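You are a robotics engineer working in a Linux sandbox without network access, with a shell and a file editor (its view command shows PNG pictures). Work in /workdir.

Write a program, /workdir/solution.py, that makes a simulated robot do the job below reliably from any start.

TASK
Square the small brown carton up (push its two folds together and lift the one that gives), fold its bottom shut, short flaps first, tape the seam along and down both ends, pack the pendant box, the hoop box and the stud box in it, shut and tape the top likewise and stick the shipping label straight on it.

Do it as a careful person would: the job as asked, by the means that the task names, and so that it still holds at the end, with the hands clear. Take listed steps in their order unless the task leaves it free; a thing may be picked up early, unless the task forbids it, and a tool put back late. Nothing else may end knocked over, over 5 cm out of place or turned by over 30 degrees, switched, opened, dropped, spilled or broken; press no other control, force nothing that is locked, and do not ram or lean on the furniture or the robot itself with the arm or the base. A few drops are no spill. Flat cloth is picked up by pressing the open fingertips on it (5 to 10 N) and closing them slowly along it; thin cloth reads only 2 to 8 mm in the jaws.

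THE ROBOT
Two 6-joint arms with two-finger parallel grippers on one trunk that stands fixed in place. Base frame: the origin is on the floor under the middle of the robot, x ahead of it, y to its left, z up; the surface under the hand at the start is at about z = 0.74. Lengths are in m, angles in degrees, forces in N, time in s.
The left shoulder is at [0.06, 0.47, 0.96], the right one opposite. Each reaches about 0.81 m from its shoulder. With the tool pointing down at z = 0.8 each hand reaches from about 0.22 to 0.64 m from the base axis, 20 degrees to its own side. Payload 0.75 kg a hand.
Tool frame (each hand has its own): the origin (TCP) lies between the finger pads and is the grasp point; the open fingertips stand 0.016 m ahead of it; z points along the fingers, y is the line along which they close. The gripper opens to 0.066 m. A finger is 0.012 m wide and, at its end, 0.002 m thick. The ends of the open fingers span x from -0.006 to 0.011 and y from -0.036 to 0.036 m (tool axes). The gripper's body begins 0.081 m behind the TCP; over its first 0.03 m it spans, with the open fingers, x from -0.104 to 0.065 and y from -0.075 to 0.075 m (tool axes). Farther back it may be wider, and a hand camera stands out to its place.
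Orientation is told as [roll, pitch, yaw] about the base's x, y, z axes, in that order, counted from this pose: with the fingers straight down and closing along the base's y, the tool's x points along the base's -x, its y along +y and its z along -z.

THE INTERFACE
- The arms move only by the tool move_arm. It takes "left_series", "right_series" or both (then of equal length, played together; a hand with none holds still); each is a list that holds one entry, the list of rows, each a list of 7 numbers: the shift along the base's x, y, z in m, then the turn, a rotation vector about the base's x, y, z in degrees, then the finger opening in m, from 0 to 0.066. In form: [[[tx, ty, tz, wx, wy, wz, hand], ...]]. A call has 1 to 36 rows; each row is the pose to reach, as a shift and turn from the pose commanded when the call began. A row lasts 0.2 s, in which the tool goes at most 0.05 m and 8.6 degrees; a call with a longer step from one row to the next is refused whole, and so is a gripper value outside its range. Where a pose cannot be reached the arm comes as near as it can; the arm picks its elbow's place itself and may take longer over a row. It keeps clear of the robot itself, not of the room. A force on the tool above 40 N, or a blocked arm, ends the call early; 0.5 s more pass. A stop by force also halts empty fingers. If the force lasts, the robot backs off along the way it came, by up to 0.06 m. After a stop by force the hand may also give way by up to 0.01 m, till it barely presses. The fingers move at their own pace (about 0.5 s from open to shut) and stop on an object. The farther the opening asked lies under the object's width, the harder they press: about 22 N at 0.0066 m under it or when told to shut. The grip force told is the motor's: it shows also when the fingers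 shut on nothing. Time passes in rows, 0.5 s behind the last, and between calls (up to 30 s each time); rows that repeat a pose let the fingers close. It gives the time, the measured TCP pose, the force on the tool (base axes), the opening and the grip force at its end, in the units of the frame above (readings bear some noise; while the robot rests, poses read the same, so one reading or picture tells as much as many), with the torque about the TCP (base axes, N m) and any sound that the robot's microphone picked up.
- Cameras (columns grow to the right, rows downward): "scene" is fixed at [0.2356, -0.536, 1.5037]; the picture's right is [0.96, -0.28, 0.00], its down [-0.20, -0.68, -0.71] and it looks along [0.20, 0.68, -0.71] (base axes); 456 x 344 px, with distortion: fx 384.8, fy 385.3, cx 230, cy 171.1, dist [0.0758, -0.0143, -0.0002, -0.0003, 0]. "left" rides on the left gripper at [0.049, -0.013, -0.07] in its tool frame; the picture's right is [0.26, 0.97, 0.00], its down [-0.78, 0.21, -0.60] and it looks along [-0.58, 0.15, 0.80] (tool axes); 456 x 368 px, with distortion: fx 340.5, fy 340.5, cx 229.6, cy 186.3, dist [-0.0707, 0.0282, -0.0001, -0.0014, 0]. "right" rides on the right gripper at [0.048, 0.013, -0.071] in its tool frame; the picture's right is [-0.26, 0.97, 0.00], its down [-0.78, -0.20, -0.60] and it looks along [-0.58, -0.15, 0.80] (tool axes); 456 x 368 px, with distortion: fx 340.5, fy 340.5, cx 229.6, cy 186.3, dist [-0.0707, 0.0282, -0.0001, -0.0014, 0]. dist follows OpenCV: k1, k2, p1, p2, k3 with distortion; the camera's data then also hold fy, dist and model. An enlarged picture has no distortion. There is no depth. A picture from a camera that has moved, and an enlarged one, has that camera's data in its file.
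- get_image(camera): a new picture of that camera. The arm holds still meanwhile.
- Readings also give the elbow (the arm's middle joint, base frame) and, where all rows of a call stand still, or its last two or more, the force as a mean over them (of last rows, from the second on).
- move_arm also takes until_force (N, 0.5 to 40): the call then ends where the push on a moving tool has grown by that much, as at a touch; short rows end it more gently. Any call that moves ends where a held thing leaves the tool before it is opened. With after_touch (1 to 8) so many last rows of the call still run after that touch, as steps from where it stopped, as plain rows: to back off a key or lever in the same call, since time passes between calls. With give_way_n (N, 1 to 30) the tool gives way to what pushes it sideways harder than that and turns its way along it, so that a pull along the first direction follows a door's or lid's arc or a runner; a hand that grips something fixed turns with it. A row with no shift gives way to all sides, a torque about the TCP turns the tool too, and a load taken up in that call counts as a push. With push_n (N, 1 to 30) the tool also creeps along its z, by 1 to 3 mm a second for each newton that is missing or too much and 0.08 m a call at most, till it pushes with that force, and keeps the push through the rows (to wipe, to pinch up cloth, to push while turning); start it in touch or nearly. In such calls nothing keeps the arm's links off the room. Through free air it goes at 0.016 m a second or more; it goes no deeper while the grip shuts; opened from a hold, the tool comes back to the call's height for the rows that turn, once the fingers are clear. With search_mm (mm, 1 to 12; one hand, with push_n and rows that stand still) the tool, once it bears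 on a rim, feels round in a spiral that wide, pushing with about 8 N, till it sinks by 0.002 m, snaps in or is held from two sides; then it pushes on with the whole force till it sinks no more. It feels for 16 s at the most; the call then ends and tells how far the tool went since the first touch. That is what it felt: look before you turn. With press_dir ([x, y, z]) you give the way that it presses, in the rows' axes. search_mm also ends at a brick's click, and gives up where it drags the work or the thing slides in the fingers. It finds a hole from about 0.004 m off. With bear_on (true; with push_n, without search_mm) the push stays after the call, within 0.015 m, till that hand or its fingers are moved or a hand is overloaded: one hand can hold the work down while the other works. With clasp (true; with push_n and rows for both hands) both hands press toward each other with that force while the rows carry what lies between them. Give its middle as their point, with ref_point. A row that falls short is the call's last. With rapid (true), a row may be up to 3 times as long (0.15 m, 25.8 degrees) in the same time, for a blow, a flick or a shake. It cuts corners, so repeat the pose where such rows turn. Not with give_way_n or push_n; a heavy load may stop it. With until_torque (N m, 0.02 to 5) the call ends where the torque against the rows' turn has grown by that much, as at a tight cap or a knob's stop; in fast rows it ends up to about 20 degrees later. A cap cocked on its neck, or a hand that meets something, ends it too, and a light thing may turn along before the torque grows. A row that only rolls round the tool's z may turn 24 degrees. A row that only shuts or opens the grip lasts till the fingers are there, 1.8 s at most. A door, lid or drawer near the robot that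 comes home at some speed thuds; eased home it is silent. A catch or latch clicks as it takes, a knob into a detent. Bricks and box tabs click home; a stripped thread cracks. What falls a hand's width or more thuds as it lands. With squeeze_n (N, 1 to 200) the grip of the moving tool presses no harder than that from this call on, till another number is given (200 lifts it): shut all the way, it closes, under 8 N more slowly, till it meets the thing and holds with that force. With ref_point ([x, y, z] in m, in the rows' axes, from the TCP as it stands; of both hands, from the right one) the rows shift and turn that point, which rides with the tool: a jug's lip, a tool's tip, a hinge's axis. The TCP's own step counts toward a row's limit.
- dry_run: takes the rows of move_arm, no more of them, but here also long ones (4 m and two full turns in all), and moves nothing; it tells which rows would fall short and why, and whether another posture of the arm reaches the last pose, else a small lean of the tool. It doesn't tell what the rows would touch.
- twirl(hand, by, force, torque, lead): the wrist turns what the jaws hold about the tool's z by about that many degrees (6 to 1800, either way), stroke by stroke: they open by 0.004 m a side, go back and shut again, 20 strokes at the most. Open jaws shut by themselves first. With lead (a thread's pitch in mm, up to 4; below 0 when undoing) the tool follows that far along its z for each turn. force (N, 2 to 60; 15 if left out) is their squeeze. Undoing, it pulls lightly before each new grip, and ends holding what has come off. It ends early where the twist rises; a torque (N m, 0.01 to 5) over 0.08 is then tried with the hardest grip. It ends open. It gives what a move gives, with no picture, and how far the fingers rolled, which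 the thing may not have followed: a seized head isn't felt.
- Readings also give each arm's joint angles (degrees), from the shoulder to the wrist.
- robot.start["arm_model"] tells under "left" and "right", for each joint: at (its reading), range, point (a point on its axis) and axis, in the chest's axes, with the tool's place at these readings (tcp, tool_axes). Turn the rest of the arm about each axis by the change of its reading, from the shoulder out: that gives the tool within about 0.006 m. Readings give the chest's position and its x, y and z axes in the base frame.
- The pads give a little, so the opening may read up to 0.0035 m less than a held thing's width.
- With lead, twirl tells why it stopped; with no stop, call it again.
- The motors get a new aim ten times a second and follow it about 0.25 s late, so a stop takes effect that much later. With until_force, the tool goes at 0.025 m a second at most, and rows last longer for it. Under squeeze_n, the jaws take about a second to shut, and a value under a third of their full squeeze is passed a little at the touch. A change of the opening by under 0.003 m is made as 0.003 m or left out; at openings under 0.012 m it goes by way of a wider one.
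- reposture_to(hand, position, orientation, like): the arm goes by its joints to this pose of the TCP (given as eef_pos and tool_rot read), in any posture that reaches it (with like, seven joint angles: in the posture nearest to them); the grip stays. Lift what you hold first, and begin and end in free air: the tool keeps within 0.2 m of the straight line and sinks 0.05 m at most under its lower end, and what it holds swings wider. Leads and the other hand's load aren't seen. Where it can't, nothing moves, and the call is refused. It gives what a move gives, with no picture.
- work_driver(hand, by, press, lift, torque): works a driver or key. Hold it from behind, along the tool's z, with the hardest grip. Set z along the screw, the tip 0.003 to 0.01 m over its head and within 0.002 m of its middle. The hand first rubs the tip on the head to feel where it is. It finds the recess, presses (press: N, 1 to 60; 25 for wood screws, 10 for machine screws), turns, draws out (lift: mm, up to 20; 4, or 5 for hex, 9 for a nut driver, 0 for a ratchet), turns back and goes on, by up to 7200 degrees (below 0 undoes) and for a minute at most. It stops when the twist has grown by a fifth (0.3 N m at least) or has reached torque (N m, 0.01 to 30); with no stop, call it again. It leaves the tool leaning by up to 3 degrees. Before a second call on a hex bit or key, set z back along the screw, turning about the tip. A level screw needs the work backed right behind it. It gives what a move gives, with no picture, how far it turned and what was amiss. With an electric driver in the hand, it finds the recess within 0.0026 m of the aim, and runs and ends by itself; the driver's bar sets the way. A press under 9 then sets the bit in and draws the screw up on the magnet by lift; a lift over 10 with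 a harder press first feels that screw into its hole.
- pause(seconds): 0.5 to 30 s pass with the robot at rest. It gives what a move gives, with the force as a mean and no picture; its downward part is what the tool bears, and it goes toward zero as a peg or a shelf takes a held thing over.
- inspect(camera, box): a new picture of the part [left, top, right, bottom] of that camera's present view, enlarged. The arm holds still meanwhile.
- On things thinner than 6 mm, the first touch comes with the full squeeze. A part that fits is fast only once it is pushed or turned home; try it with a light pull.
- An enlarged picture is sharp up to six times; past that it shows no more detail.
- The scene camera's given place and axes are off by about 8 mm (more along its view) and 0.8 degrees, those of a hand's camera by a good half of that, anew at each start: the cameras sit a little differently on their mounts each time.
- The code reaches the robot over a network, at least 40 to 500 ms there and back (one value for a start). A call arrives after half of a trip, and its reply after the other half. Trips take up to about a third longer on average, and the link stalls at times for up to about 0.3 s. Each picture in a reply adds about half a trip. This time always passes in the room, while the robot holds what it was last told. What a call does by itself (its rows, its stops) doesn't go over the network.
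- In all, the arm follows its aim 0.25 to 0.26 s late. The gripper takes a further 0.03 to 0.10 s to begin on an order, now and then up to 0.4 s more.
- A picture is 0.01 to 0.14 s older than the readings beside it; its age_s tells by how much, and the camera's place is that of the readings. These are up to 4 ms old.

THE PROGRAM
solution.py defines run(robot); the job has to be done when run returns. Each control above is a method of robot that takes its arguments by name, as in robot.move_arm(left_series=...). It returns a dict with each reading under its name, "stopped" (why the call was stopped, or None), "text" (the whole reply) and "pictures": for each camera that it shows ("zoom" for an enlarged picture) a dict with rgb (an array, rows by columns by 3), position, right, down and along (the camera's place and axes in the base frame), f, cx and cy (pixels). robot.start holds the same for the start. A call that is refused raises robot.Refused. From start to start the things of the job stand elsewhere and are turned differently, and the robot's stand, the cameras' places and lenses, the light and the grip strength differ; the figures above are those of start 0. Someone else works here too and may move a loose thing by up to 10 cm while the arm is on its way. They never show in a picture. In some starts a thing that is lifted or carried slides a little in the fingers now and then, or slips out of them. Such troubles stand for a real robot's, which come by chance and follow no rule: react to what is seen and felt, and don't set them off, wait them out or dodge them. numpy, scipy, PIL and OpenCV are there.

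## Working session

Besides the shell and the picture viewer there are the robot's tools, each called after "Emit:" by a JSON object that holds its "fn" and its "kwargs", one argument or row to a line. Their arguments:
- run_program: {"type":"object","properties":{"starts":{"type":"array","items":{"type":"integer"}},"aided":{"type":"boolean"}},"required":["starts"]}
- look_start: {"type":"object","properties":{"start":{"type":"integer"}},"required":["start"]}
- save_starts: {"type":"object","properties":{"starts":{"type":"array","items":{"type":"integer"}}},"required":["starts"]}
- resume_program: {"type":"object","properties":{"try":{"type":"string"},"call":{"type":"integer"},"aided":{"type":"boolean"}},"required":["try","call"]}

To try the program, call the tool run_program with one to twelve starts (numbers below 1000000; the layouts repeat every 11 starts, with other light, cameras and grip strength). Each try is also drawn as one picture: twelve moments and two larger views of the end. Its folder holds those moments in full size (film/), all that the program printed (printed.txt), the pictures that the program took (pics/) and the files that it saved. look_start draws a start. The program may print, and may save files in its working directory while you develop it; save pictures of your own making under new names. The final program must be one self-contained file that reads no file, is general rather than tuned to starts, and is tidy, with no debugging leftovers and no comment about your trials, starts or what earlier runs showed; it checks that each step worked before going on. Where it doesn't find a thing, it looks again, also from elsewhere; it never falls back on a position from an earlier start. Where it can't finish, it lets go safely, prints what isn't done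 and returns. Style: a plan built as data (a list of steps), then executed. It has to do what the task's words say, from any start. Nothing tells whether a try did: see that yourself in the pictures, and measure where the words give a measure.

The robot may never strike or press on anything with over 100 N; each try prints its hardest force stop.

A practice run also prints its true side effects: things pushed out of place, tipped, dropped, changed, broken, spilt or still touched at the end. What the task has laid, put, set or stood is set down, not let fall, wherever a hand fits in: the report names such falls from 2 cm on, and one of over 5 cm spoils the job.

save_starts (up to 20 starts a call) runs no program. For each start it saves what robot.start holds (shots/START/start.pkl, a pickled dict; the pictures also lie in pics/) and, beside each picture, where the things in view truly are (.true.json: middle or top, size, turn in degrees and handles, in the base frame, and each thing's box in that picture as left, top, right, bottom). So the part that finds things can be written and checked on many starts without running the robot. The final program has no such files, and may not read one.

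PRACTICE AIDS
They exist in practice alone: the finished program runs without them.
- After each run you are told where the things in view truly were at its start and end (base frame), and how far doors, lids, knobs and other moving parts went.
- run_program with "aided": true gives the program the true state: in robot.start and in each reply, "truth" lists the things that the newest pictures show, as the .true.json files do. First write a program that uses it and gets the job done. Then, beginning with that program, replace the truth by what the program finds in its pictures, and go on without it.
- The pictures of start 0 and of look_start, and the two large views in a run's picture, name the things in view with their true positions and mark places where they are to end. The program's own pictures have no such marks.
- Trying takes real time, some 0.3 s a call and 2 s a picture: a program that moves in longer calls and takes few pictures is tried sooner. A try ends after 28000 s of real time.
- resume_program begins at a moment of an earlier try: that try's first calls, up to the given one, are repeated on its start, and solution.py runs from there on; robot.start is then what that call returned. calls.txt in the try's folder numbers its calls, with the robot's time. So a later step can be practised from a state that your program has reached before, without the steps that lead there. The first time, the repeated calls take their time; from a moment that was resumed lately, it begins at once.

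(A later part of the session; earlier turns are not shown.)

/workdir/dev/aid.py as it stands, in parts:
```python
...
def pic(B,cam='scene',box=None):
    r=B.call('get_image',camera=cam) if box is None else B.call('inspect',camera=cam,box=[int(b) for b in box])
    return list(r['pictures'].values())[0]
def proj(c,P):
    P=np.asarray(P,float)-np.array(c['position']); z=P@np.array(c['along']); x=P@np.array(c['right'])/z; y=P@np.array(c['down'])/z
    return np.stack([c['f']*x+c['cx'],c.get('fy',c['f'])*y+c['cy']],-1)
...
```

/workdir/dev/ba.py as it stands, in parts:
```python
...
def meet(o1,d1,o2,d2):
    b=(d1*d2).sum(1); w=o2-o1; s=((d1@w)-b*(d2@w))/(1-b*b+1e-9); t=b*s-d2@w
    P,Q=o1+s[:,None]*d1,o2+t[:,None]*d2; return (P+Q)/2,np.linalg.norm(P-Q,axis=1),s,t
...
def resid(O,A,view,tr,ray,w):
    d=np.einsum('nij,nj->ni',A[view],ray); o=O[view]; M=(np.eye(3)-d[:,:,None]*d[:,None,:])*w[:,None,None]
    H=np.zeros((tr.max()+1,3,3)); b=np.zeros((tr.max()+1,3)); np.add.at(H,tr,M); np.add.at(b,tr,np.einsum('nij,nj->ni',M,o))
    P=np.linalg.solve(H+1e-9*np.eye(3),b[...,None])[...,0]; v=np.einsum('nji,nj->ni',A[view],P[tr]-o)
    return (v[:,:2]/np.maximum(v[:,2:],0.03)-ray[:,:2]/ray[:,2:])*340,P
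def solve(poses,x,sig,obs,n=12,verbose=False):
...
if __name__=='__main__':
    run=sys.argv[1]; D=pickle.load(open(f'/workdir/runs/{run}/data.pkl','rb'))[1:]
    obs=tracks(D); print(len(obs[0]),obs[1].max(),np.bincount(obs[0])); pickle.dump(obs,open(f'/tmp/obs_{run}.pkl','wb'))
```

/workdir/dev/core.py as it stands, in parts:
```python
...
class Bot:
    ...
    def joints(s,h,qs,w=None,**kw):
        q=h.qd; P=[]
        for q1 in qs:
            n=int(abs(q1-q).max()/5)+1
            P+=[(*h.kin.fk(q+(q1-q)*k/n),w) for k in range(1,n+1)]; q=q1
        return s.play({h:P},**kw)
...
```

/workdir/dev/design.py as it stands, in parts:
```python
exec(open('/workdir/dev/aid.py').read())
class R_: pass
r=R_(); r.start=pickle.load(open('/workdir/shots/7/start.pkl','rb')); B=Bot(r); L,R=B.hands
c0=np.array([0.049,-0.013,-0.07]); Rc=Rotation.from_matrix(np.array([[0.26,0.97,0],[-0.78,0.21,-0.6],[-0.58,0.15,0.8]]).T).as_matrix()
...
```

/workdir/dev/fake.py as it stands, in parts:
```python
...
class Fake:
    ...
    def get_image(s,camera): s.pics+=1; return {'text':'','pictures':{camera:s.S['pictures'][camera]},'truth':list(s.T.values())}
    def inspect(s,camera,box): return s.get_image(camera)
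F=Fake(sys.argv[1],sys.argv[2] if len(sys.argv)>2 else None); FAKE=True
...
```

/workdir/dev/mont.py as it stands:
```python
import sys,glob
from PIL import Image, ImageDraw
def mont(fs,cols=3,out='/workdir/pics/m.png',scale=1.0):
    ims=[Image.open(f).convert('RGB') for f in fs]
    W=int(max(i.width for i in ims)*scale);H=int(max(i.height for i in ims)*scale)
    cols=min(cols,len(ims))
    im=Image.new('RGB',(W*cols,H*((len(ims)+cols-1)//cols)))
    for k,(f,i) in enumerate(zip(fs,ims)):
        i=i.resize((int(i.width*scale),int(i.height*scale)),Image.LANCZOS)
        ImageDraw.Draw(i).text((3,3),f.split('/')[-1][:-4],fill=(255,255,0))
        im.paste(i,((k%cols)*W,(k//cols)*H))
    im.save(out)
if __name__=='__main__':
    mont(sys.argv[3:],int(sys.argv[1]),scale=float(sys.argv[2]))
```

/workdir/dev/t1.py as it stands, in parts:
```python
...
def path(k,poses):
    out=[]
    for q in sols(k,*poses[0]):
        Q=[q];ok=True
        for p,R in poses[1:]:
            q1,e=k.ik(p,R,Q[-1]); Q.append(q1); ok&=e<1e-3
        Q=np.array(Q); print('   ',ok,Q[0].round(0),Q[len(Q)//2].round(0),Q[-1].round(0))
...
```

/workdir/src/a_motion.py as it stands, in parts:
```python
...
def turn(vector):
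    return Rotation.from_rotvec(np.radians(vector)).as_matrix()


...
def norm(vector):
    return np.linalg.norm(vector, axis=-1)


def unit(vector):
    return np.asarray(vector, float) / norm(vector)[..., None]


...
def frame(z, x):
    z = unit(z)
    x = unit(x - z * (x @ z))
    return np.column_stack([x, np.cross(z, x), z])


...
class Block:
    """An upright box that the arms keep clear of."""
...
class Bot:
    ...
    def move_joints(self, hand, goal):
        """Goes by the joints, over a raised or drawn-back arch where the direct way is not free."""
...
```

```bash
cd /workdir; cat > src/b_sight.py <<'E'


# ---------------------------------------------------------------- cameras

# Standard errors: the scene camera's place and turn, then for each arm its joints and its camera's place and turn.
ERRORS = np.r_[[0.006] * 3, [0.6] * 3, np.tile([.5, .5, .5, 2.5, 2.5, 2.5, .003, .003, .003, .4, .4, .4], 2)]
LENS = np.array([0.0485, -0.013, -0.0705])      # the left camera in its tool's axes; the right one mirrors it
LENS_AXES = frame([-0.58, 0.15, 0.8], np.array([0.26, 0.97, 0]))


class View:
    """A picture freed of distortion, and the place from which it was taken."""

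    def __init__(self, picture, hand=None):
        self.hand, self.q = hand, hand and hand.q_read
        self.focal = np.array([picture['f'], picture.get('fy', picture['f'])])
        self.middle = np.array([picture['cx'], picture['cy']])
        self.told = np.array(picture['position']), frame(picture['along'], np.array(picture['right']))
        self.rgb = np.ascontiguousarray(picture['rgb'])
        self.size = self.rgb.shape[1::-1]
        if 'dist' in picture:
            matrix = np.r_[np.c_[np.diag(self.focal), self.middle], [UP]]
            maps = cv2.initUndistortRectifyMap(matrix, np.array(picture['dist']), None, matrix, self.size, cv2.CV_32F)
            self.rgb = cv2.remap(self.rgb, *maps, cv2.INTER_CUBIC, borderMode=cv2.BORDER_REPLICATE)

    def place(self, errors):
        """Sets the true place and axes, given the errors of the cameras and joints."""
        eye, axes = self.told
        if self.hand is None:
            self.eye, self.axes = eye + errors[:3], turn(errors[3:6]) @ axes
        else:
            own = errors[6:18] if self.hand.sign > 0 else errors[18:]
            (p, told), (true_p, true) = self.hand.fk(self.q), self.hand.fk(self.q + own[:6])
            self.eye = true_p + true @ (told.T @ (eye - p) + own[6:9])
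            self.axes = true @ turn(own[9:]) @ told.T @ axes
        return self

    def project(self, points):
        local = (points - self.eye) @ self.axes
        return local[..., :2] / np.maximum(local[..., 2:], 0.01) * self.focal + self.middle

    def shows(self, pixels, border=3):
        return np.all((pixels > border) & (pixels < np.subtract(self.size, border + 1)), -1)

    def local_rays(self, pixels):
        flat = (np.asarray(pixels, float) - self.middle) / self.focal
        return unit(np.concatenate([flat, np.ones_like(flat[..., :1])], -1))

    def on_level(self, pixels, z):
        """Where the rays through pixels meet a level plane."""
        rays = self.local_rays(pixels) @ self.axes.T
        return self.eye + rays * ((z - self.eye[2]) / np.minimum(rays[..., 2:], -0.02))


def features(view):
    """Rays to distinct spots of a picture, and their descriptions."""
    grey = cv2.cvtColor(view.rgb, cv2.COLOR_RGB2GRAY)
    bright = cv2.erode(cv2.blur(grey, (9, 9)), np.ones((7, 7))) > 0.45 * np.percentile(grey, 70)
    spots, looks = cv2.SIFT_create(900, contrastThreshold=0.015, enable_precise_upscale=True).detectAndCompute(
        grey, bright.astype(np.uint8))
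    if looks is None:
        return np.zeros((0, 3)), np.zeros((0, 128))
    return view.local_rays([spot.pt for spot in spots]), np.sqrt(looks / looks.sum(1, keepdims=True))


def matches(a, b, seen_a, seen_b):
    """The pairs of spots that two views share."""
    if min(len(seen_a[0]), len(seen_b[0])) < 10:
        return np.zeros((0, 2), int)
    likeness = seen_a[1] @ seen_b[1].T
    second, first = np.sqrt(2.001 - 2 * np.partition(likeness, -2, 1)[:, -2:].T)
    j = likeness.argmax(1)
    i = np.flatnonzero((first < 0.82 * second) & (likeness.argmax(0)[j] == np.arange(len(j))))
    rays_a, rays_b = seen_a[0][i], seen_b[0][j[i]]
    across = np.cross(rays_a @ a.axes.T, rays_b @ b.axes.T)
    near = abs(across @ (b.eye - a.eye)) < 0.06 * norm(across)
    if near.sum() >= 10:
        flat = [rays[near, :2] / rays[near, 2:] for rays in (rays_a, rays_b)]
        agree = cv2.findEssentialMat(*flat, np.eye(3), cv2.RANSAC, 0.99, 0.002, 300)[1]
        if agree is not None and agree.sum() >= 9:
            return np.c_[i, j[i]][near][agree.ravel() > 0]
    return np.zeros((0, 2), int)


def sightings(views):
    """For all spots seen three times or more: the view, the spot's number and the ray."""
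    seen = [features(view) for view in views]
    first = np.cumsum([0] + [len(rays) for rays, _ in seen])
    links = np.vstack([matches(views[i], views[j], seen[i], seen[j]) + first[[i, j]]
                       for i, j in itertools.combinations(range(len(views)), 2) if views[i].hand or views[j].hand])
    spot = connected_components(coo_matrix((np.ones(len(links)), links.T), shape=(first[-1],) * 2), False)[1]
    view = np.repeat(np.arange(len(views)), np.diff(first))
    _, pair, count = np.unique(spot * 1000 + view, return_inverse=True, return_counts=True)
    keep = count[pair] == 1
    keep &= np.bincount(spot, keep)[spot] >= 3
    return view[keep], np.unique(spot[keep], return_inverse=True)[1], np.vstack([rays for rays, _ in seen])[keep]


def adjust(views, errors):
    """Finds the errors with which the rays of all views meet. Also gives the spots and the well matched sightings."""
    view, spot, ray = sightings(views)
    gather = coo_matrix((np.ones(len(spot)), (spot, np.arange(len(spot))))).tocsr()

    def misses(guess, weight):
        for v in views:
            v.place(guess)
        eye, axes = np.array([v.eye for v in views])[view], np.array([v.axes for v in views])[view]
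        along = np.einsum('nij,nj->ni', axes, ray)
        across = (np.eye(3) - along[:, :, None] * along[:, None]) * weight[:, None, None]
        points = np.linalg.solve((gather @ across.reshape(-1, 9)).reshape(-1, 3, 3) + 1e-9 * np.eye(3),
                                 (gather @ np.einsum('nij,nj->ni', across, eye))[..., None])[..., 0]
        local = np.einsum('nji,nj->ni', axes, points[spot] - eye)
        return 340 * (local[:, :2] / np.maximum(local[:, 2:], 0.03) - ray[:, :2] / ray[:, 2:]), points

    weight = np.ones(len(spot))
    for round_ in range(16):
        off = norm(misses(errors, weight)[0])
        scale = max(0.7, 1.2 * np.median(off))
        weight = (1 + (off / scale) ** 2) ** (-1 if round_ < 5 else -2) + 1e-6
        miss, root = misses(errors, weight)[0], np.sqrt(weight)[:, None] / scale
        slope = np.array([((misses(errors + step / 1000, weight)[0] - miss) * root).ravel() * 1000
                          for step in np.diag(ERRORS)])
        errors = errors - ERRORS * np.linalg.solve(slope @ slope.T + np.eye(len(errors)),
                                                   slope @ (miss * root).ravel() + errors / ERRORS)
    miss, points = misses(errors, weight)
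    good = norm(miss) < 1.5
    return errors, points[np.bincount(spot, good) >= 3], np.bincount(view[good], minlength=len(views))


class Eyes:
    """Takes pictures and knows the errors of the cameras and joints."""

    def __init__(self, bot):
        self.bot, self.errors = bot, np.zeros(len(ERRORS))
        self.whole = self.look()

    def look(self, hand=None):
        camera = hand.side if hand else 'scene'
        return View(self.bot.call('get_image', camera=camera)['pictures'][camera], hand).place(self.errors)

    def zoom(self, point, radius):
        """An enlarged scene picture of what lies round a point, or None if that is out of its sight."""
        middle = self.whole.project(point)
        half = radius * self.whole.focal[0] / norm(point - self.whole.eye) * np.array([1.15, 0.87])
        if not self.whole.shows(middle, -0.3 * half[1]):
            return None
        middle = np.clip(middle, half, self.whole.size - half)
        box = [int(edge) for edge in (*np.maximum(middle - half, 0), *(middle + half))]
        return View(self.bot.call('inspect', camera='scene', box=box)['pictures']['zoom']).place(self.errors)

    def calibrate(self, views):
        self.errors, points, counts = adjust(views, self.errors)
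        self.whole.place(self.errors)
        for hand, offset in zip(self.bot.hands, (self.errors[6:12], self.errors[18:24])):
            hand.q, hand.offset = hand.q + offset - hand.offset, offset
            hand.p, hand.R = hand.fk(hand.q)
        return points, counts
E
cat > dev/x.py <<'E'
PARK=np.array([-5.,-8,112,0,72,0])
LOOKS=[[82, -10, 138, -85, 57, -25], [28, 17, 82, 7, 76, -80], [25, 4, 96, 9, 57, -117], [6, 17, 97, -108, -88, -146], [6, -2, 140, 101, 69, 16], [87, 28, 80, 110, -64, 41], [86, 43, 61, 108, -93, 87], [85, -9, 139, 89, -64, 149], [51, 46, 37, 8, 86, 122], [59, 36, 58, -3, 81, 78]]
def run(robot):
    B=Bot(robot); L,R=B.hands; D=[]
    B.blocks['things']=Block((0.6,0),(0.9,1.4),0.85); B.blocks['back']=Block((0.85,0),(0.56,1.4),1.1)
    call0=B.call
    def call(name,**a):
        r=call0(name,**a)
        if name in('get_image','inspect'): D.append(dict(cam=a['camera'],zoom=name=='inspect',pic=list(r['pictures'].values())[0],truth=r.get('truth'),last={k:v for k,v in B.last.items() if k not in('pictures','text','truth')}))
        return r
    B.call=call
    for h in B.hands: B.hop(h,h.q-[0,2,0,0,0,0]); B.move_joints(h,PARK); print(h,h.sag)
    E=Eyes(B); views=[E.zoom(np.array(p),0.17) for p in ((.42,-.1,.76),(.42,.15,.75),(.42,.4,.75),(.62,.2,.8))]
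    for h in B.hands:
        for q in LOOKS: B.move_joints(h,np.array(q,float)); views.append(E.look(h))
        B.move_joints(h,PARK); E.look(h)
    for q in ([-3,10,95,0,75,0],[25,5,100,0,80,25]): B.move_joints(L,np.array(q,float)); E.look(L)
    pickle.dump(D,open('data.pkl','wb')); print(B.n,B.last['time_s'])
E
cat >> dev/aid.py <<'E'
E
python3 - <<'E'
import re
s=open('/workdir/dev/fake.py').read()
s=s.replace("def inspect(s,camera,box): return s.get_image(camera)","def inspect(s,camera,box): r=s.get_image(camera); r['pictures']={'zoom':r['pictures'][camera]}; return r")
open('/workdir/dev/fake.py','w').write(s)
E
python3 dev/fake.py 000_start7
```

```text
l [0.379 0.499 0.995] lag [-2  1  1] F [0 0 0] w 0.0660 [-0.25 -0.68  0.55  0.   -0.18 -0.35]
r [ 0.379 -0.499  0.995] lag [-2 -1  1] F [1 1 1] w 0.0660 [-0.25 -0.68  0.55  0.   -0.18 -0.35]
89 0.0
calls 60 rows 0 pics 29
```

Emit:
{"fn": "run_program", "kwargs": {
  "starts": [0,3,4],
  "aided": true
}}

```text
start 0: the program ran to its end; ended at 90 s after 87 calls; force stops 0; side effects: none; picture: runs/069_start0/film.png
truly, at the start (base frame, m): pendant box middle [0.341, -0.163, 0.757], turned 95.0 degrees; small brown carton inside top [0.482, 0.287, 0.818], turned -123.0 degrees; hoop box middle [0.337, -0.034, 0.757], turned -151.0 degrees; stud box middle [0.439, -0.15, 0.757], turned 72.0 degrees; shipping label middle [0.536, -0.062, 0.815], turned -85.0 degrees; small brown carton left bottom flap middle [0.462, 0.33, 0.748], turned to 0.0 degrees (shut 90.0, open 0.0); small brown carton front bottom flap middle [0.445, 0.311, 0.742], turned to 0.0 degrees (shut 90.0, open 0.0); small brown carton back bottom flap middle [0.364, 0.185, 0.751], turned to 0.0 degrees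 (shut 90.0, open 0.0); small brown carton left wall middle [0.529, 0.287, 0.748], turned to 2.0 degrees (shut 90.0, open 0.0); small brown carton back wall middle [0.434, 0.14, 0.751], turned to 178.0 degrees (shut 90.0, open 0.0); small brown carton right bottom flap middle [0.354, 0.162, 0.744], turned to -0.0 degrees (shut 90.0, open 0.0); small brown carton right wall middle [0.421, 0.119, 0.744], turned to 2.0 degrees (shut 90.0, open 0.0); small brown carton left top flap middle [0.596, 0.244, 0.748], turned to 0.0 degrees (shut 90.0, open 0.0); label feeder middle [0.574, -0.058, 0.777], turned -85.0 degrees; small brown carton front top flap middle [0.586, 0.221, 0.742], turned to 0.0 degrees (shut 90.0, open 0.0); small brown carton back top flap middle [0.505, 0.095, 0.751], turned to 0.0 degrees (shut 90.0, open 0.0)
truly, at the end (base frame, m): small brown carton middle [0.515, 0.266, 0.742], turned -123.0 degrees; pendant box middle [0.341, -0.163, 0.757], turned 95.0 degrees; small brown carton inside top [0.482, 0.287, 0.818], turned -123.0 degrees; hoop box middle [0.337, -0.034, 0.757], turned -151.0 degrees; stud box middle [0.439, -0.15, 0.757], turned 72.0 degrees; shipping label middle [0.536, -0.062, 0.815], turned -85.0 degrees; small brown carton left bottom flap middle [0.462, 0.33, 0.748], turned to 0.0 degrees (shut 90.0, open 0.0); small brown carton front bottom flap middle [0.445, 0.311, 0.742], turned to 0.0 degrees (shut 90.0, open 0.0); small brown carton back bottom flap middle [0.364, 0.185, 0.751], turned to 0.0 degrees (shut 90.0, open 0.0); small brown carton left wall middle [0.529, 0.287, 0.748], turned to 2.0 degrees (shut 90.0, open 0.0); small brown carton right bottom flap middle [0.354, 0.162, 0.744], turned to -0.0 degrees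 (shut 90.0, open 0.0); small brown carton back wall middle [0.434, 0.14, 0.751], turned to 178.0 degrees (shut 90.0, open 0.0); red tape gun middle [0.454, 0.504, 0.769], turned 10.0 degrees; small brown carton right wall middle [0.421, 0.119, 0.744], turned to 2.0 degrees (shut 90.0, open 0.0); hook bar middle [0.547, -0.52, 0.748], turned -90.0 degrees; small brown carton left top flap middle [0.596, 0.244, 0.748], turned to 0.0 degrees (shut 90.0, open 0.0)
truly, parts that move: small brown carton left bottom flap turns from 90 (shut) to 0 (open) degrees: 0 at the start, 0 to 0 on the way, 0 at the end; small brown carton front bottom flap turns from 90 (shut) to 0 (open) degrees: 0 at the start, 0 to 0 on the way, 0 at the end; small brown carton back bottom flap turns from 90 (shut) to 0 (open) degrees: 0 at the start, 0 to 0 on the way, 0 at the end; small brown carton left wall turns from 90 (shut) to 0 (open) degrees: 2 at the start, 2 to 2 on the way, 2 at the end; small brown carton back wall turns from 90 (shut) to 0 (open) degrees: 178 at the start, 178 to 178 on the way, 178 at the end; small brown carton right bottom flap turns from 90 (shut) to 0 (open) degrees: -0 at the start, -0 to -0 on the way, -0 at the end; small brown carton right wall turns from 90 (shut) to 0 (open) degrees: 2 at the start, 2 to 2 on the way, 2 at the end; small brown carton left top flap turns from 90 (shut) to 0 (open) degrees: 0 at the start, 0 to 0 on the way, 0 at the end
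l [0.379 0.498 0.988] lag [-2  0 -5] F [8 0 0] w 0.0660 [ 0.   0.5  0.5 -0.1  0.   0.1]
r [ 0.378 -0.498  0.988] lag [-3  0 -6] F [7 0 1] w 0.0660 [ 0.   0.4  0.6  0.   0.  -0.3]
87 90.4

start 3: the program ran to its end; ended at 116 s after 87 calls; force stops 0; side effects: none; picture: runs/069_start3/film.png
truly, at the start (base frame, m): pendant box middle [0.304, -0.074, 0.757], turned 21.0 degrees; small brown carton inside top [0.486, 0.291, 0.819], turned -127.0 degrees; hoop box middle [0.433, -0.074, 0.757], turned -76.0 degrees; stud box middle [0.525, -0.069, 0.757], turned 97.0 degrees; shipping label middle [0.609, -0.041, 0.815], turned -96.0 degrees; small brown carton back bottom flap middle [0.36, 0.198, 0.751], turned to 0.0 degrees (shut 90.0, open 0.0); small brown carton right bottom flap middle [0.348, 0.175, 0.744], turned to -0.0 degrees (shut 90.0, open 0.0); small brown carton back wall middle [0.427, 0.147, 0.751], turned to 178.0 degrees (shut 90.0, open 0.0); small brown carton front bottom flap middle [0.45, 0.317, 0.742], turned to -0.0 degrees (shut 90.0, open 0.0); small brown carton left bottom flap middle [0.468, 0.335, 0.748], turned to 0.0 degrees (shut 90.0, open 0.0); small brown carton right wall middle [0.412, 0.127, 0.744], turned to 2.0 degrees (shut 90.0, open 0.0); small brown carton left wall middle [0.532, 0.287, 0.748], turned to 2.0 degrees (shut 90.0, open 0.0); small brown carton back top flap middle [0.494, 0.097, 0.751], turned to 0.0 degrees (shut 90.0, open 0.0); small brown carton right top flap middle [0.476, 0.079, 0.744], turned to -0.0 degrees (shut 90.0, open 0.0); small brown carton front top flap middle [0.584, 0.217, 0.742], turned to -0.0 degrees (shut 90.0, open 0.0); small brown carton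 left top flap middle [0.596, 0.239, 0.748], turned to 0.0 degrees (shut 90.0, open 0.0)
truly, at the end (base frame, m): small brown carton middle [0.517, 0.267, 0.742], turned -127.0 degrees; pendant box middle [0.304, -0.074, 0.757], turned 21.0 degrees; small brown carton inside top [0.486, 0.291, 0.819], turned -127.0 degrees; hoop box middle [0.433, -0.074, 0.757], turned -76.0 degrees; stud box middle [0.525, -0.069, 0.757], turned 97.0 degrees; shipping label middle [0.609, -0.041, 0.815], turned -96.0 degrees; small brown carton left bottom flap middle [0.468, 0.335, 0.748], turned to 0.0 degrees (shut 90.0, open 0.0); small brown carton front bottom flap middle [0.45, 0.317, 0.742], turned to -0.0 degrees (shut 90.0, open 0.0); small brown carton back bottom flap middle [0.36, 0.198, 0.751], turned to 0.0 degrees (shut 90.0, open 0.0); small brown carton left wall middle [0.532, 0.287, 0.748], turned to 2.0 degrees (shut 90.0, open 0.0); small brown carton right bottom flap middle [0.348, 0.175, 0.744], turned to -0.0 degrees (shut 90.0, open 0.0); small brown carton back wall middle [0.427, 0.147, 0.751], turned to 178.0 degrees (shut 90.0, open 0.0); red tape gun middle [0.454, 0.504, 0.769], turned 10.0 degrees; small brown carton right wall middle [0.412, 0.127, 0.744], turned to 2.0 degrees (shut 90.0, open 0.0); hook bar middle [0.547, -0.52, 0.748], turned -90.0 degrees; small brown carton left top flap middle [0.596, 0.239, 0.748], turned to 0.0 degrees (shut 90.0, open 0.0)
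truly, parts that move: small brown carton back bottom flap turns from 90 (shut) to 0 (open) degrees: 0 at the start, 0 to 0 on the way, 0 at the end; small brown carton right bottom flap turns from 90 (shut) to 0 (open) degrees: -0 at the start, -0 to -0 on the way, -0 at the end; small brown carton back wall turns from 90 (shut) to 0 (open) degrees: 178 at the start, 178 to 178 on the way, 178 at the end; small brown carton front bottom flap turns from 90 (shut) to 0 (open) degrees: -0 at the start, -0 to -0 on the way, -0 at the end; small brown carton left bottom flap turns from 90 (shut) to 0 (open) degrees: 0 at the start, 0 to 0 on the way, 0 at the end; small brown carton right wall turns from 90 (shut) to 0 (open) degrees: 2 at the start, 2 to 2 on the way, 2 at the end; small brown carton left wall turns from 90 (shut) to 0 (open) degrees: 2 at the start, 2 to 2 on the way, 2 at the end; small brown carton back top flap turns from 90 (shut) to 0 (open) degrees: 0 at the start, 0 to 0 on the way, 0 at the end
l [0.379 0.499 0.988] lag [-2  1 -6] F [7 0 1] w 0.0659 [ 0.   0.7  0.4 -0.3  0.2  0. ]
r [ 0.378 -0.499  0.988] lag [-3 -1 -6] F [7 0 2] w 0.0659 [ 0.   0.6  0.4 -0.1  0.3  0.1]
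87 115.3

start 4: the program ran to its end; ended at 104 s after 89 calls; force stops 0; side effects: none; picture: runs/069_start4/film.png
truly, at the start (base frame, m): pendant box middle [0.44, 0.081, 0.757], turned 13.0 degrees; small brown carton inside top [0.391, 0.392, 0.818], turned -127.0 degrees; hoop box middle [0.287, -0.03, 0.757], turned 49.0 degrees; stud box middle [0.482, -0.109, 0.757], turned 145.0 degrees; shipping label middle [0.594, 0.053, 0.815], turned -101.0 degrees; small brown carton back wall middle [0.334, 0.248, 0.751], turned to 178.0 degrees (shut 90.0, open 0.0); small brown carton back bottom flap middle [0.266, 0.298, 0.751], turned to 0.0 degrees (shut 90.0, open 0.0); small brown carton back top flap middle [0.401, 0.198, 0.751], turned to 0.0 degrees (shut 90.0, open 0.0); small brown carton left wall middle [0.438, 0.388, 0.748], turned to 2.0 degrees (shut 90.0, open 0.0); small brown carton right top flap middle [0.383, 0.18, 0.744], turned to -0.0 degrees (shut 90.0, open 0.0); small brown carton front bottom flap middle [0.356, 0.418, 0.742], turned to 0.0 degrees (shut 90.0, open 0.0); small brown carton left bottom flap middle [0.374, 0.436, 0.748], turned to 0.0 degrees (shut 90.0, open 0.0); small brown carton front top flap middle [0.49, 0.318, 0.742], turned to 0.0 degrees (shut 90.0, open 0.0); small brown carton left top flap middle [0.502, 0.341, 0.748], turned to 0.0 degrees (shut 90.0, open 0.0); red tape gun middle [0.404, 0.604, 0.769], turned 10.0 degrees; black fan pendant middle [0.505, -0.215, 0.77], turned -90.0 degrees
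truly, at the end (base frame, m): pendant box middle [0.44, 0.081, 0.757], turned 13.0 degrees; small brown carton inside top [0.391, 0.392, 0.818], turned -127.0 degrees; hoop box middle [0.287, -0.03, 0.757], turned 49.0 degrees; stud box middle [0.482, -0.109, 0.757], turned 145.0 degrees; shipping label middle [0.594, 0.053, 0.815], turned -101.0 degrees; small brown carton back wall middle [0.334, 0.248, 0.751], turned to 178.0 degrees (shut 90.0, open 0.0); small brown carton left wall middle [0.438, 0.388, 0.748], turned to 2.0 degrees (shut 90.0, open 0.0); small brown carton back bottom flap middle [0.266, 0.298, 0.751], turned to 0.0 degrees (shut 90.0, open 0.0); small brown carton back top flap middle [0.401, 0.198, 0.751], turned to 0.0 degrees (shut 90.0, open 0.0); small brown carton front bottom flap middle [0.356, 0.418, 0.742], turned to 0.0 degrees (shut 90.0, open 0.0); small brown carton left bottom flap middle [0.374, 0.436, 0.748], turned to 0.0 degrees (shut 90.0, open 0.0); small brown carton front top flap middle [0.49, 0.318, 0.742], turned to 0.0 degrees (shut 90.0, open 0.0); small brown carton left top flap middle [0.502, 0.341, 0.748], turned to 0.0 degrees (shut 90.0, open 0.0); hook bar middle [0.497, -0.42, 0.748], turned -90.0 degrees; rack foot middle [0.605, -0.42, 0.859], turned -90.0 degrees; red tape gun middle [0.404, 0.604, 0.769], turned 10.0 degrees
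truly, parts that move: small brown carton back wall turns from 90 (shut) to 0 (open) degrees: 178 at the start, 178 to 178 on the way, 178 at the end; small brown carton back bottom flap turns from 90 (shut) to 0 (open) degrees: 0 at the start, 0 to 0 on the way, 0 at the end; small brown carton back top flap turns from 90 (shut) to 0 (open) degrees: 0 at the start, 0 to 0 on the way, 0 at the end; small brown carton left wall turns from 90 (shut) to 0 (open) degrees: 2 at the start, 2 to 2 on the way, 2 at the end; small brown carton right top flap turns from 90 (shut) to 0 (open) degrees: -0 at the start, -0 to -0 on the way, -0 at the end; small brown carton front bottom flap turns from 90 (shut) to 0 (open) degrees: 0 at the start, 0 to 0 on the way, 0 at the end; small brown carton left bottom flap turns from 90 (shut) to 0 (open) degrees: 0 at the start, 0 to 0 on the way, 0 at the end; small brown carton front top flap turns from 90 (shut) to 0 (open) degrees: 0 at the start, 0 to 0 on the way, 0 at the end
l [0.378 0.498 0.987] lag [-3  0 -6] F [7 0 1] w 0.0661 [-0.2  0.4  0.7  0.1 -0.2 -0.2]
r [ 0.379 -0.499  0.989] lag [-2 -1 -4] F [5 1 1] w 0.0661 [ 0.   0.3  0.5 -0.3  0.   0.2]
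89 104.1
```

```bash
cd /workdir; cat > dev/data.py <<'E'
"""loads the pictures of a run's data.pkl as views"""
import time,os
exec(open('/workdir/dev/aid.py').read())
class R_: pass
def load(run,calib=True):
    D=pickle.load(open(f'/workdir/runs/{run}/data.pkl','rb')); r=R_(); r.start=pickle.load(open('/workdir/shots/7/start.pkl','rb')); B=Bot(r); V=[]; T={}
    for d in D:
        B.last=d['last']; v=View(d['pic'],{'scene':None,'left':B.left,'right':B.right}[d['cam']]).place(np.zeros(30)); v.zoom=d['zoom']; v.truth={t['name'].replace('small brown ',''):t for t in d['truth'] or []}; V.append(v); T.update(v.truth)
    f=f'/workdir/runs/{run}/errors.pkl'
    if calib and os.path.exists(f):
        e=pickle.load(open(f,'rb'))[0]
        for v in V: v.place(e)
    return B,V,T
E
cat > dev/cal.py <<'E'
exec(open('/workdir/dev/data.py').read())
for run in sys.argv[1:]:
    B,V,T=load(run,False); t=time.time(); e,P,n=adjust(V[1:15]+V[16:26],np.zeros(30)); pickle.dump((e,P),open(f'/workdir/runs/{run}/errors.pkl','wb'))
    print(run,'%.1fs'%(time.time()-t),n.tolist(),len(P)); print('  scene',e[:6],'\n  L',e[6:18],'\n  R',e[18:])
    h,b=np.histogram(P[:,2],np.arange(0.72,0.83,0.002)); print('  z',{round(x+.001,3):c for x,c in zip(b.tolist(),h.tolist()) if c>8})
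E
python3 dev/cal.py 069_start0 069_start3 069_start4; python3 dev/mont.py 7 0.6 $(ls runs/069_start3/pics/*.png | grep -v /000_)
```

```text
069_start0 4.5s [101, 43, 4, 35, 79, 77, 58, 74, 55, 129, 127, 90, 52, 74, 141, 81, 121, 100, 126, 111, 150, 138, 70, 89] 411
  scene [ 0.003 -0.004  0.003  0.075 -0.072 -0.345] 
  L [ 0.969 -0.467  0.15  -2.24  -2.128 -0.574 -0.001  0.001 -0.008 -0.077  0.123  0.027] 
  R [ 0.72   0.013 -0.302 -2.464 -1.039  0.139 -0.002 -0.001  0.002  0.225  0.081  0.052]
  z {0.743: 12, 0.755: 11, 0.759: 9, 0.767: 9, 0.775: 45, 0.777: 84, 0.779: 13, 0.817: 16, 0.819: 34, 0.821: 19}
069_start3 4.3s [88, 48, 10, 21, 138, 56, 50, 47, 119, 82, 113, 139, 2, 59, 111, 53, 75, 87, 92, 68, 94, 111, 29, 69] 397
  scene [ 0.005 -0.001 -0.001 -0.256 -0.133 -0.361] 
  L [ 0.029 -0.131  0.097 -0.282  0.937 -0.97  -0.005 -0.002  0.005  0.064 -0.187  0.069] 
  R [ 0.779  0.646 -0.533 -1.553  0.643 -2.393  0.004 -0.002 -0.001 -0.295 -0.133 -0.008]
  z {0.739: 11, 0.741: 15, 0.747: 9, 0.753: 12, 0.773: 73, 0.775: 43, 0.777: 11, 0.813: 13, 0.815: 16, 0.817: 11}
069_start4 4.5s [102, 29, 0, 42, 141, 39, 50, 67, 118, 63, 123, 133, 46, 54, 72, 59, 63, 77, 59, 79, 105, 88, 55, 47] 371
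  scene [ 0.002 -0.003 -0.016  0.036  0.433 -0.36 ] 
  L [ 0.351 -0.165  0.255 -0.448 -0.211 -0.337  0.003 -0.001 -0.009  0.021  0.013 -0.01 ] 
  R [-1.001  0.203  0.054  2.194  0.842 -1.33  -0.003  0.003  0.004  0.176  0.182 -0.083]
  z {0.737: 10, 0.739: 14, 0.771: 23, 0.773: 114, 0.813: 21, 0.815: 14}
```

View /workdir/pics/m.png

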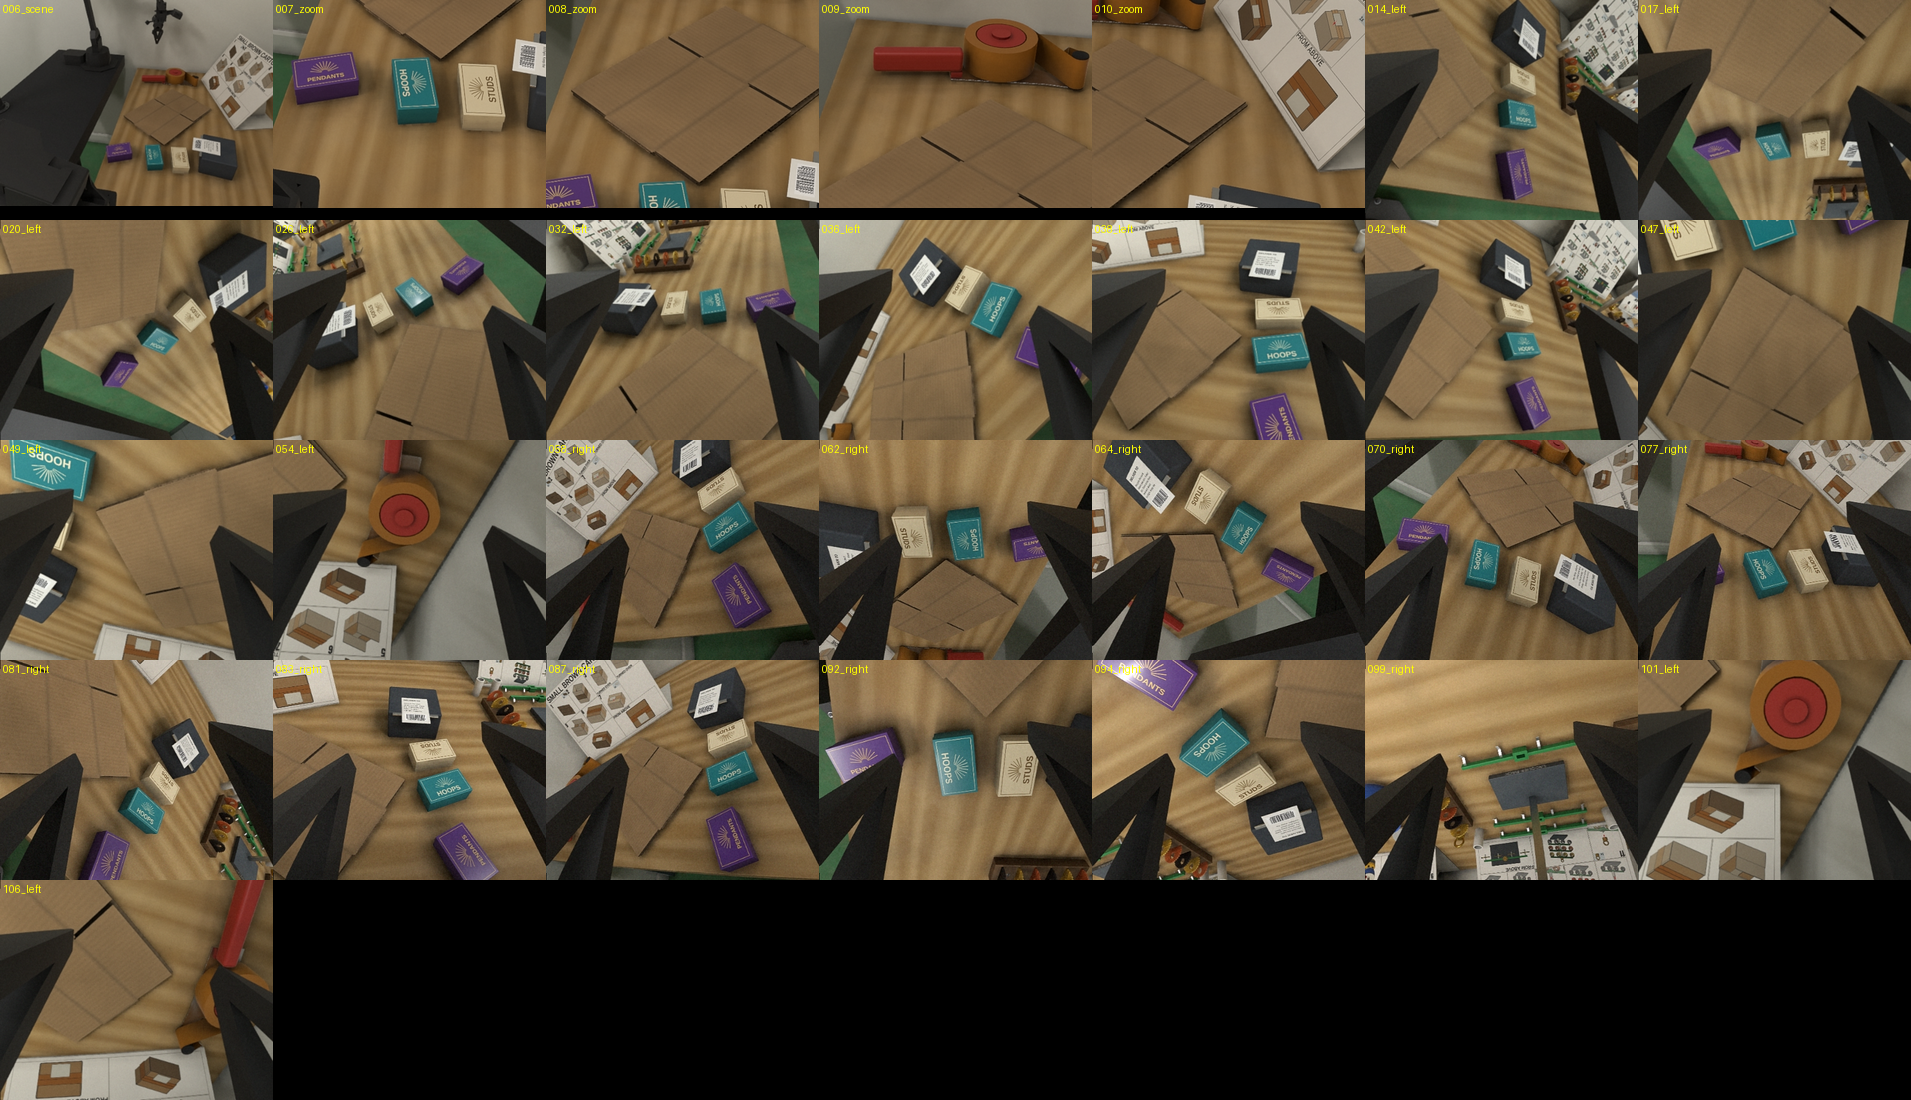

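```bash
cd /workdir; cat > dev/t4.py <<'E'
exec(open('/workdir/dev/data.py').read())
rows=[]
for run in sys.argv[1:]:
    B,V,T=load(run); row=[]
    for h in B.hands:
        vs=[v for v in V if v.hand is h][:10]; m=np.percentile(np.array([v.rgb for v in vs]),85,axis=0).astype(np.uint8); v=vs[0]
        e=pickle.load(open(f'/workdir/runs/{run}/errors.pkl','rb'))[0]; p,A=h.fk(v.q+e[6:12] if h.sign>0 else v.q+e[18:24])
        for sg in (-1,1):
            P=np.array([[x,sg*0.033,0.013] for x in (-0.005,0.005)]); px=v.project(p+P@A.T); c=v.project(p+A@[0,sg*0.033,0.013]).astype(int)
            px0=v.place(np.zeros(30)).project(h.fk(v.q)[0]+P@h.fk(v.q)[1].T); v.place(e)
            c=px0.mean(0).astype(int); crop=cv2.resize(cv2.copyMakeBorder(m,40,40,40,40,0)[c[1]:c[1]+80,c[0]:c[0]+80],None,fx=5,fy=5,interpolation=cv2.INTER_CUBIC)
            for a in px: cv2.circle(crop,tuple(((a-c+40)*5+2).astype(int)),4,(255,0,0),-1)
            for a in px0: cv2.circle(crop,tuple(((a-c+40)*5+2).astype(int)),3,(0,255,0),-1)
            row.append(crop)
    rows.append(np.hstack(row))
cv2.imwrite('/workdir/pics/m.png',np.vstack(rows)[...,::-1])
E
python3 dev/t4.py 069_start0 069_start3 069_start4
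```

```text
(no output)
```

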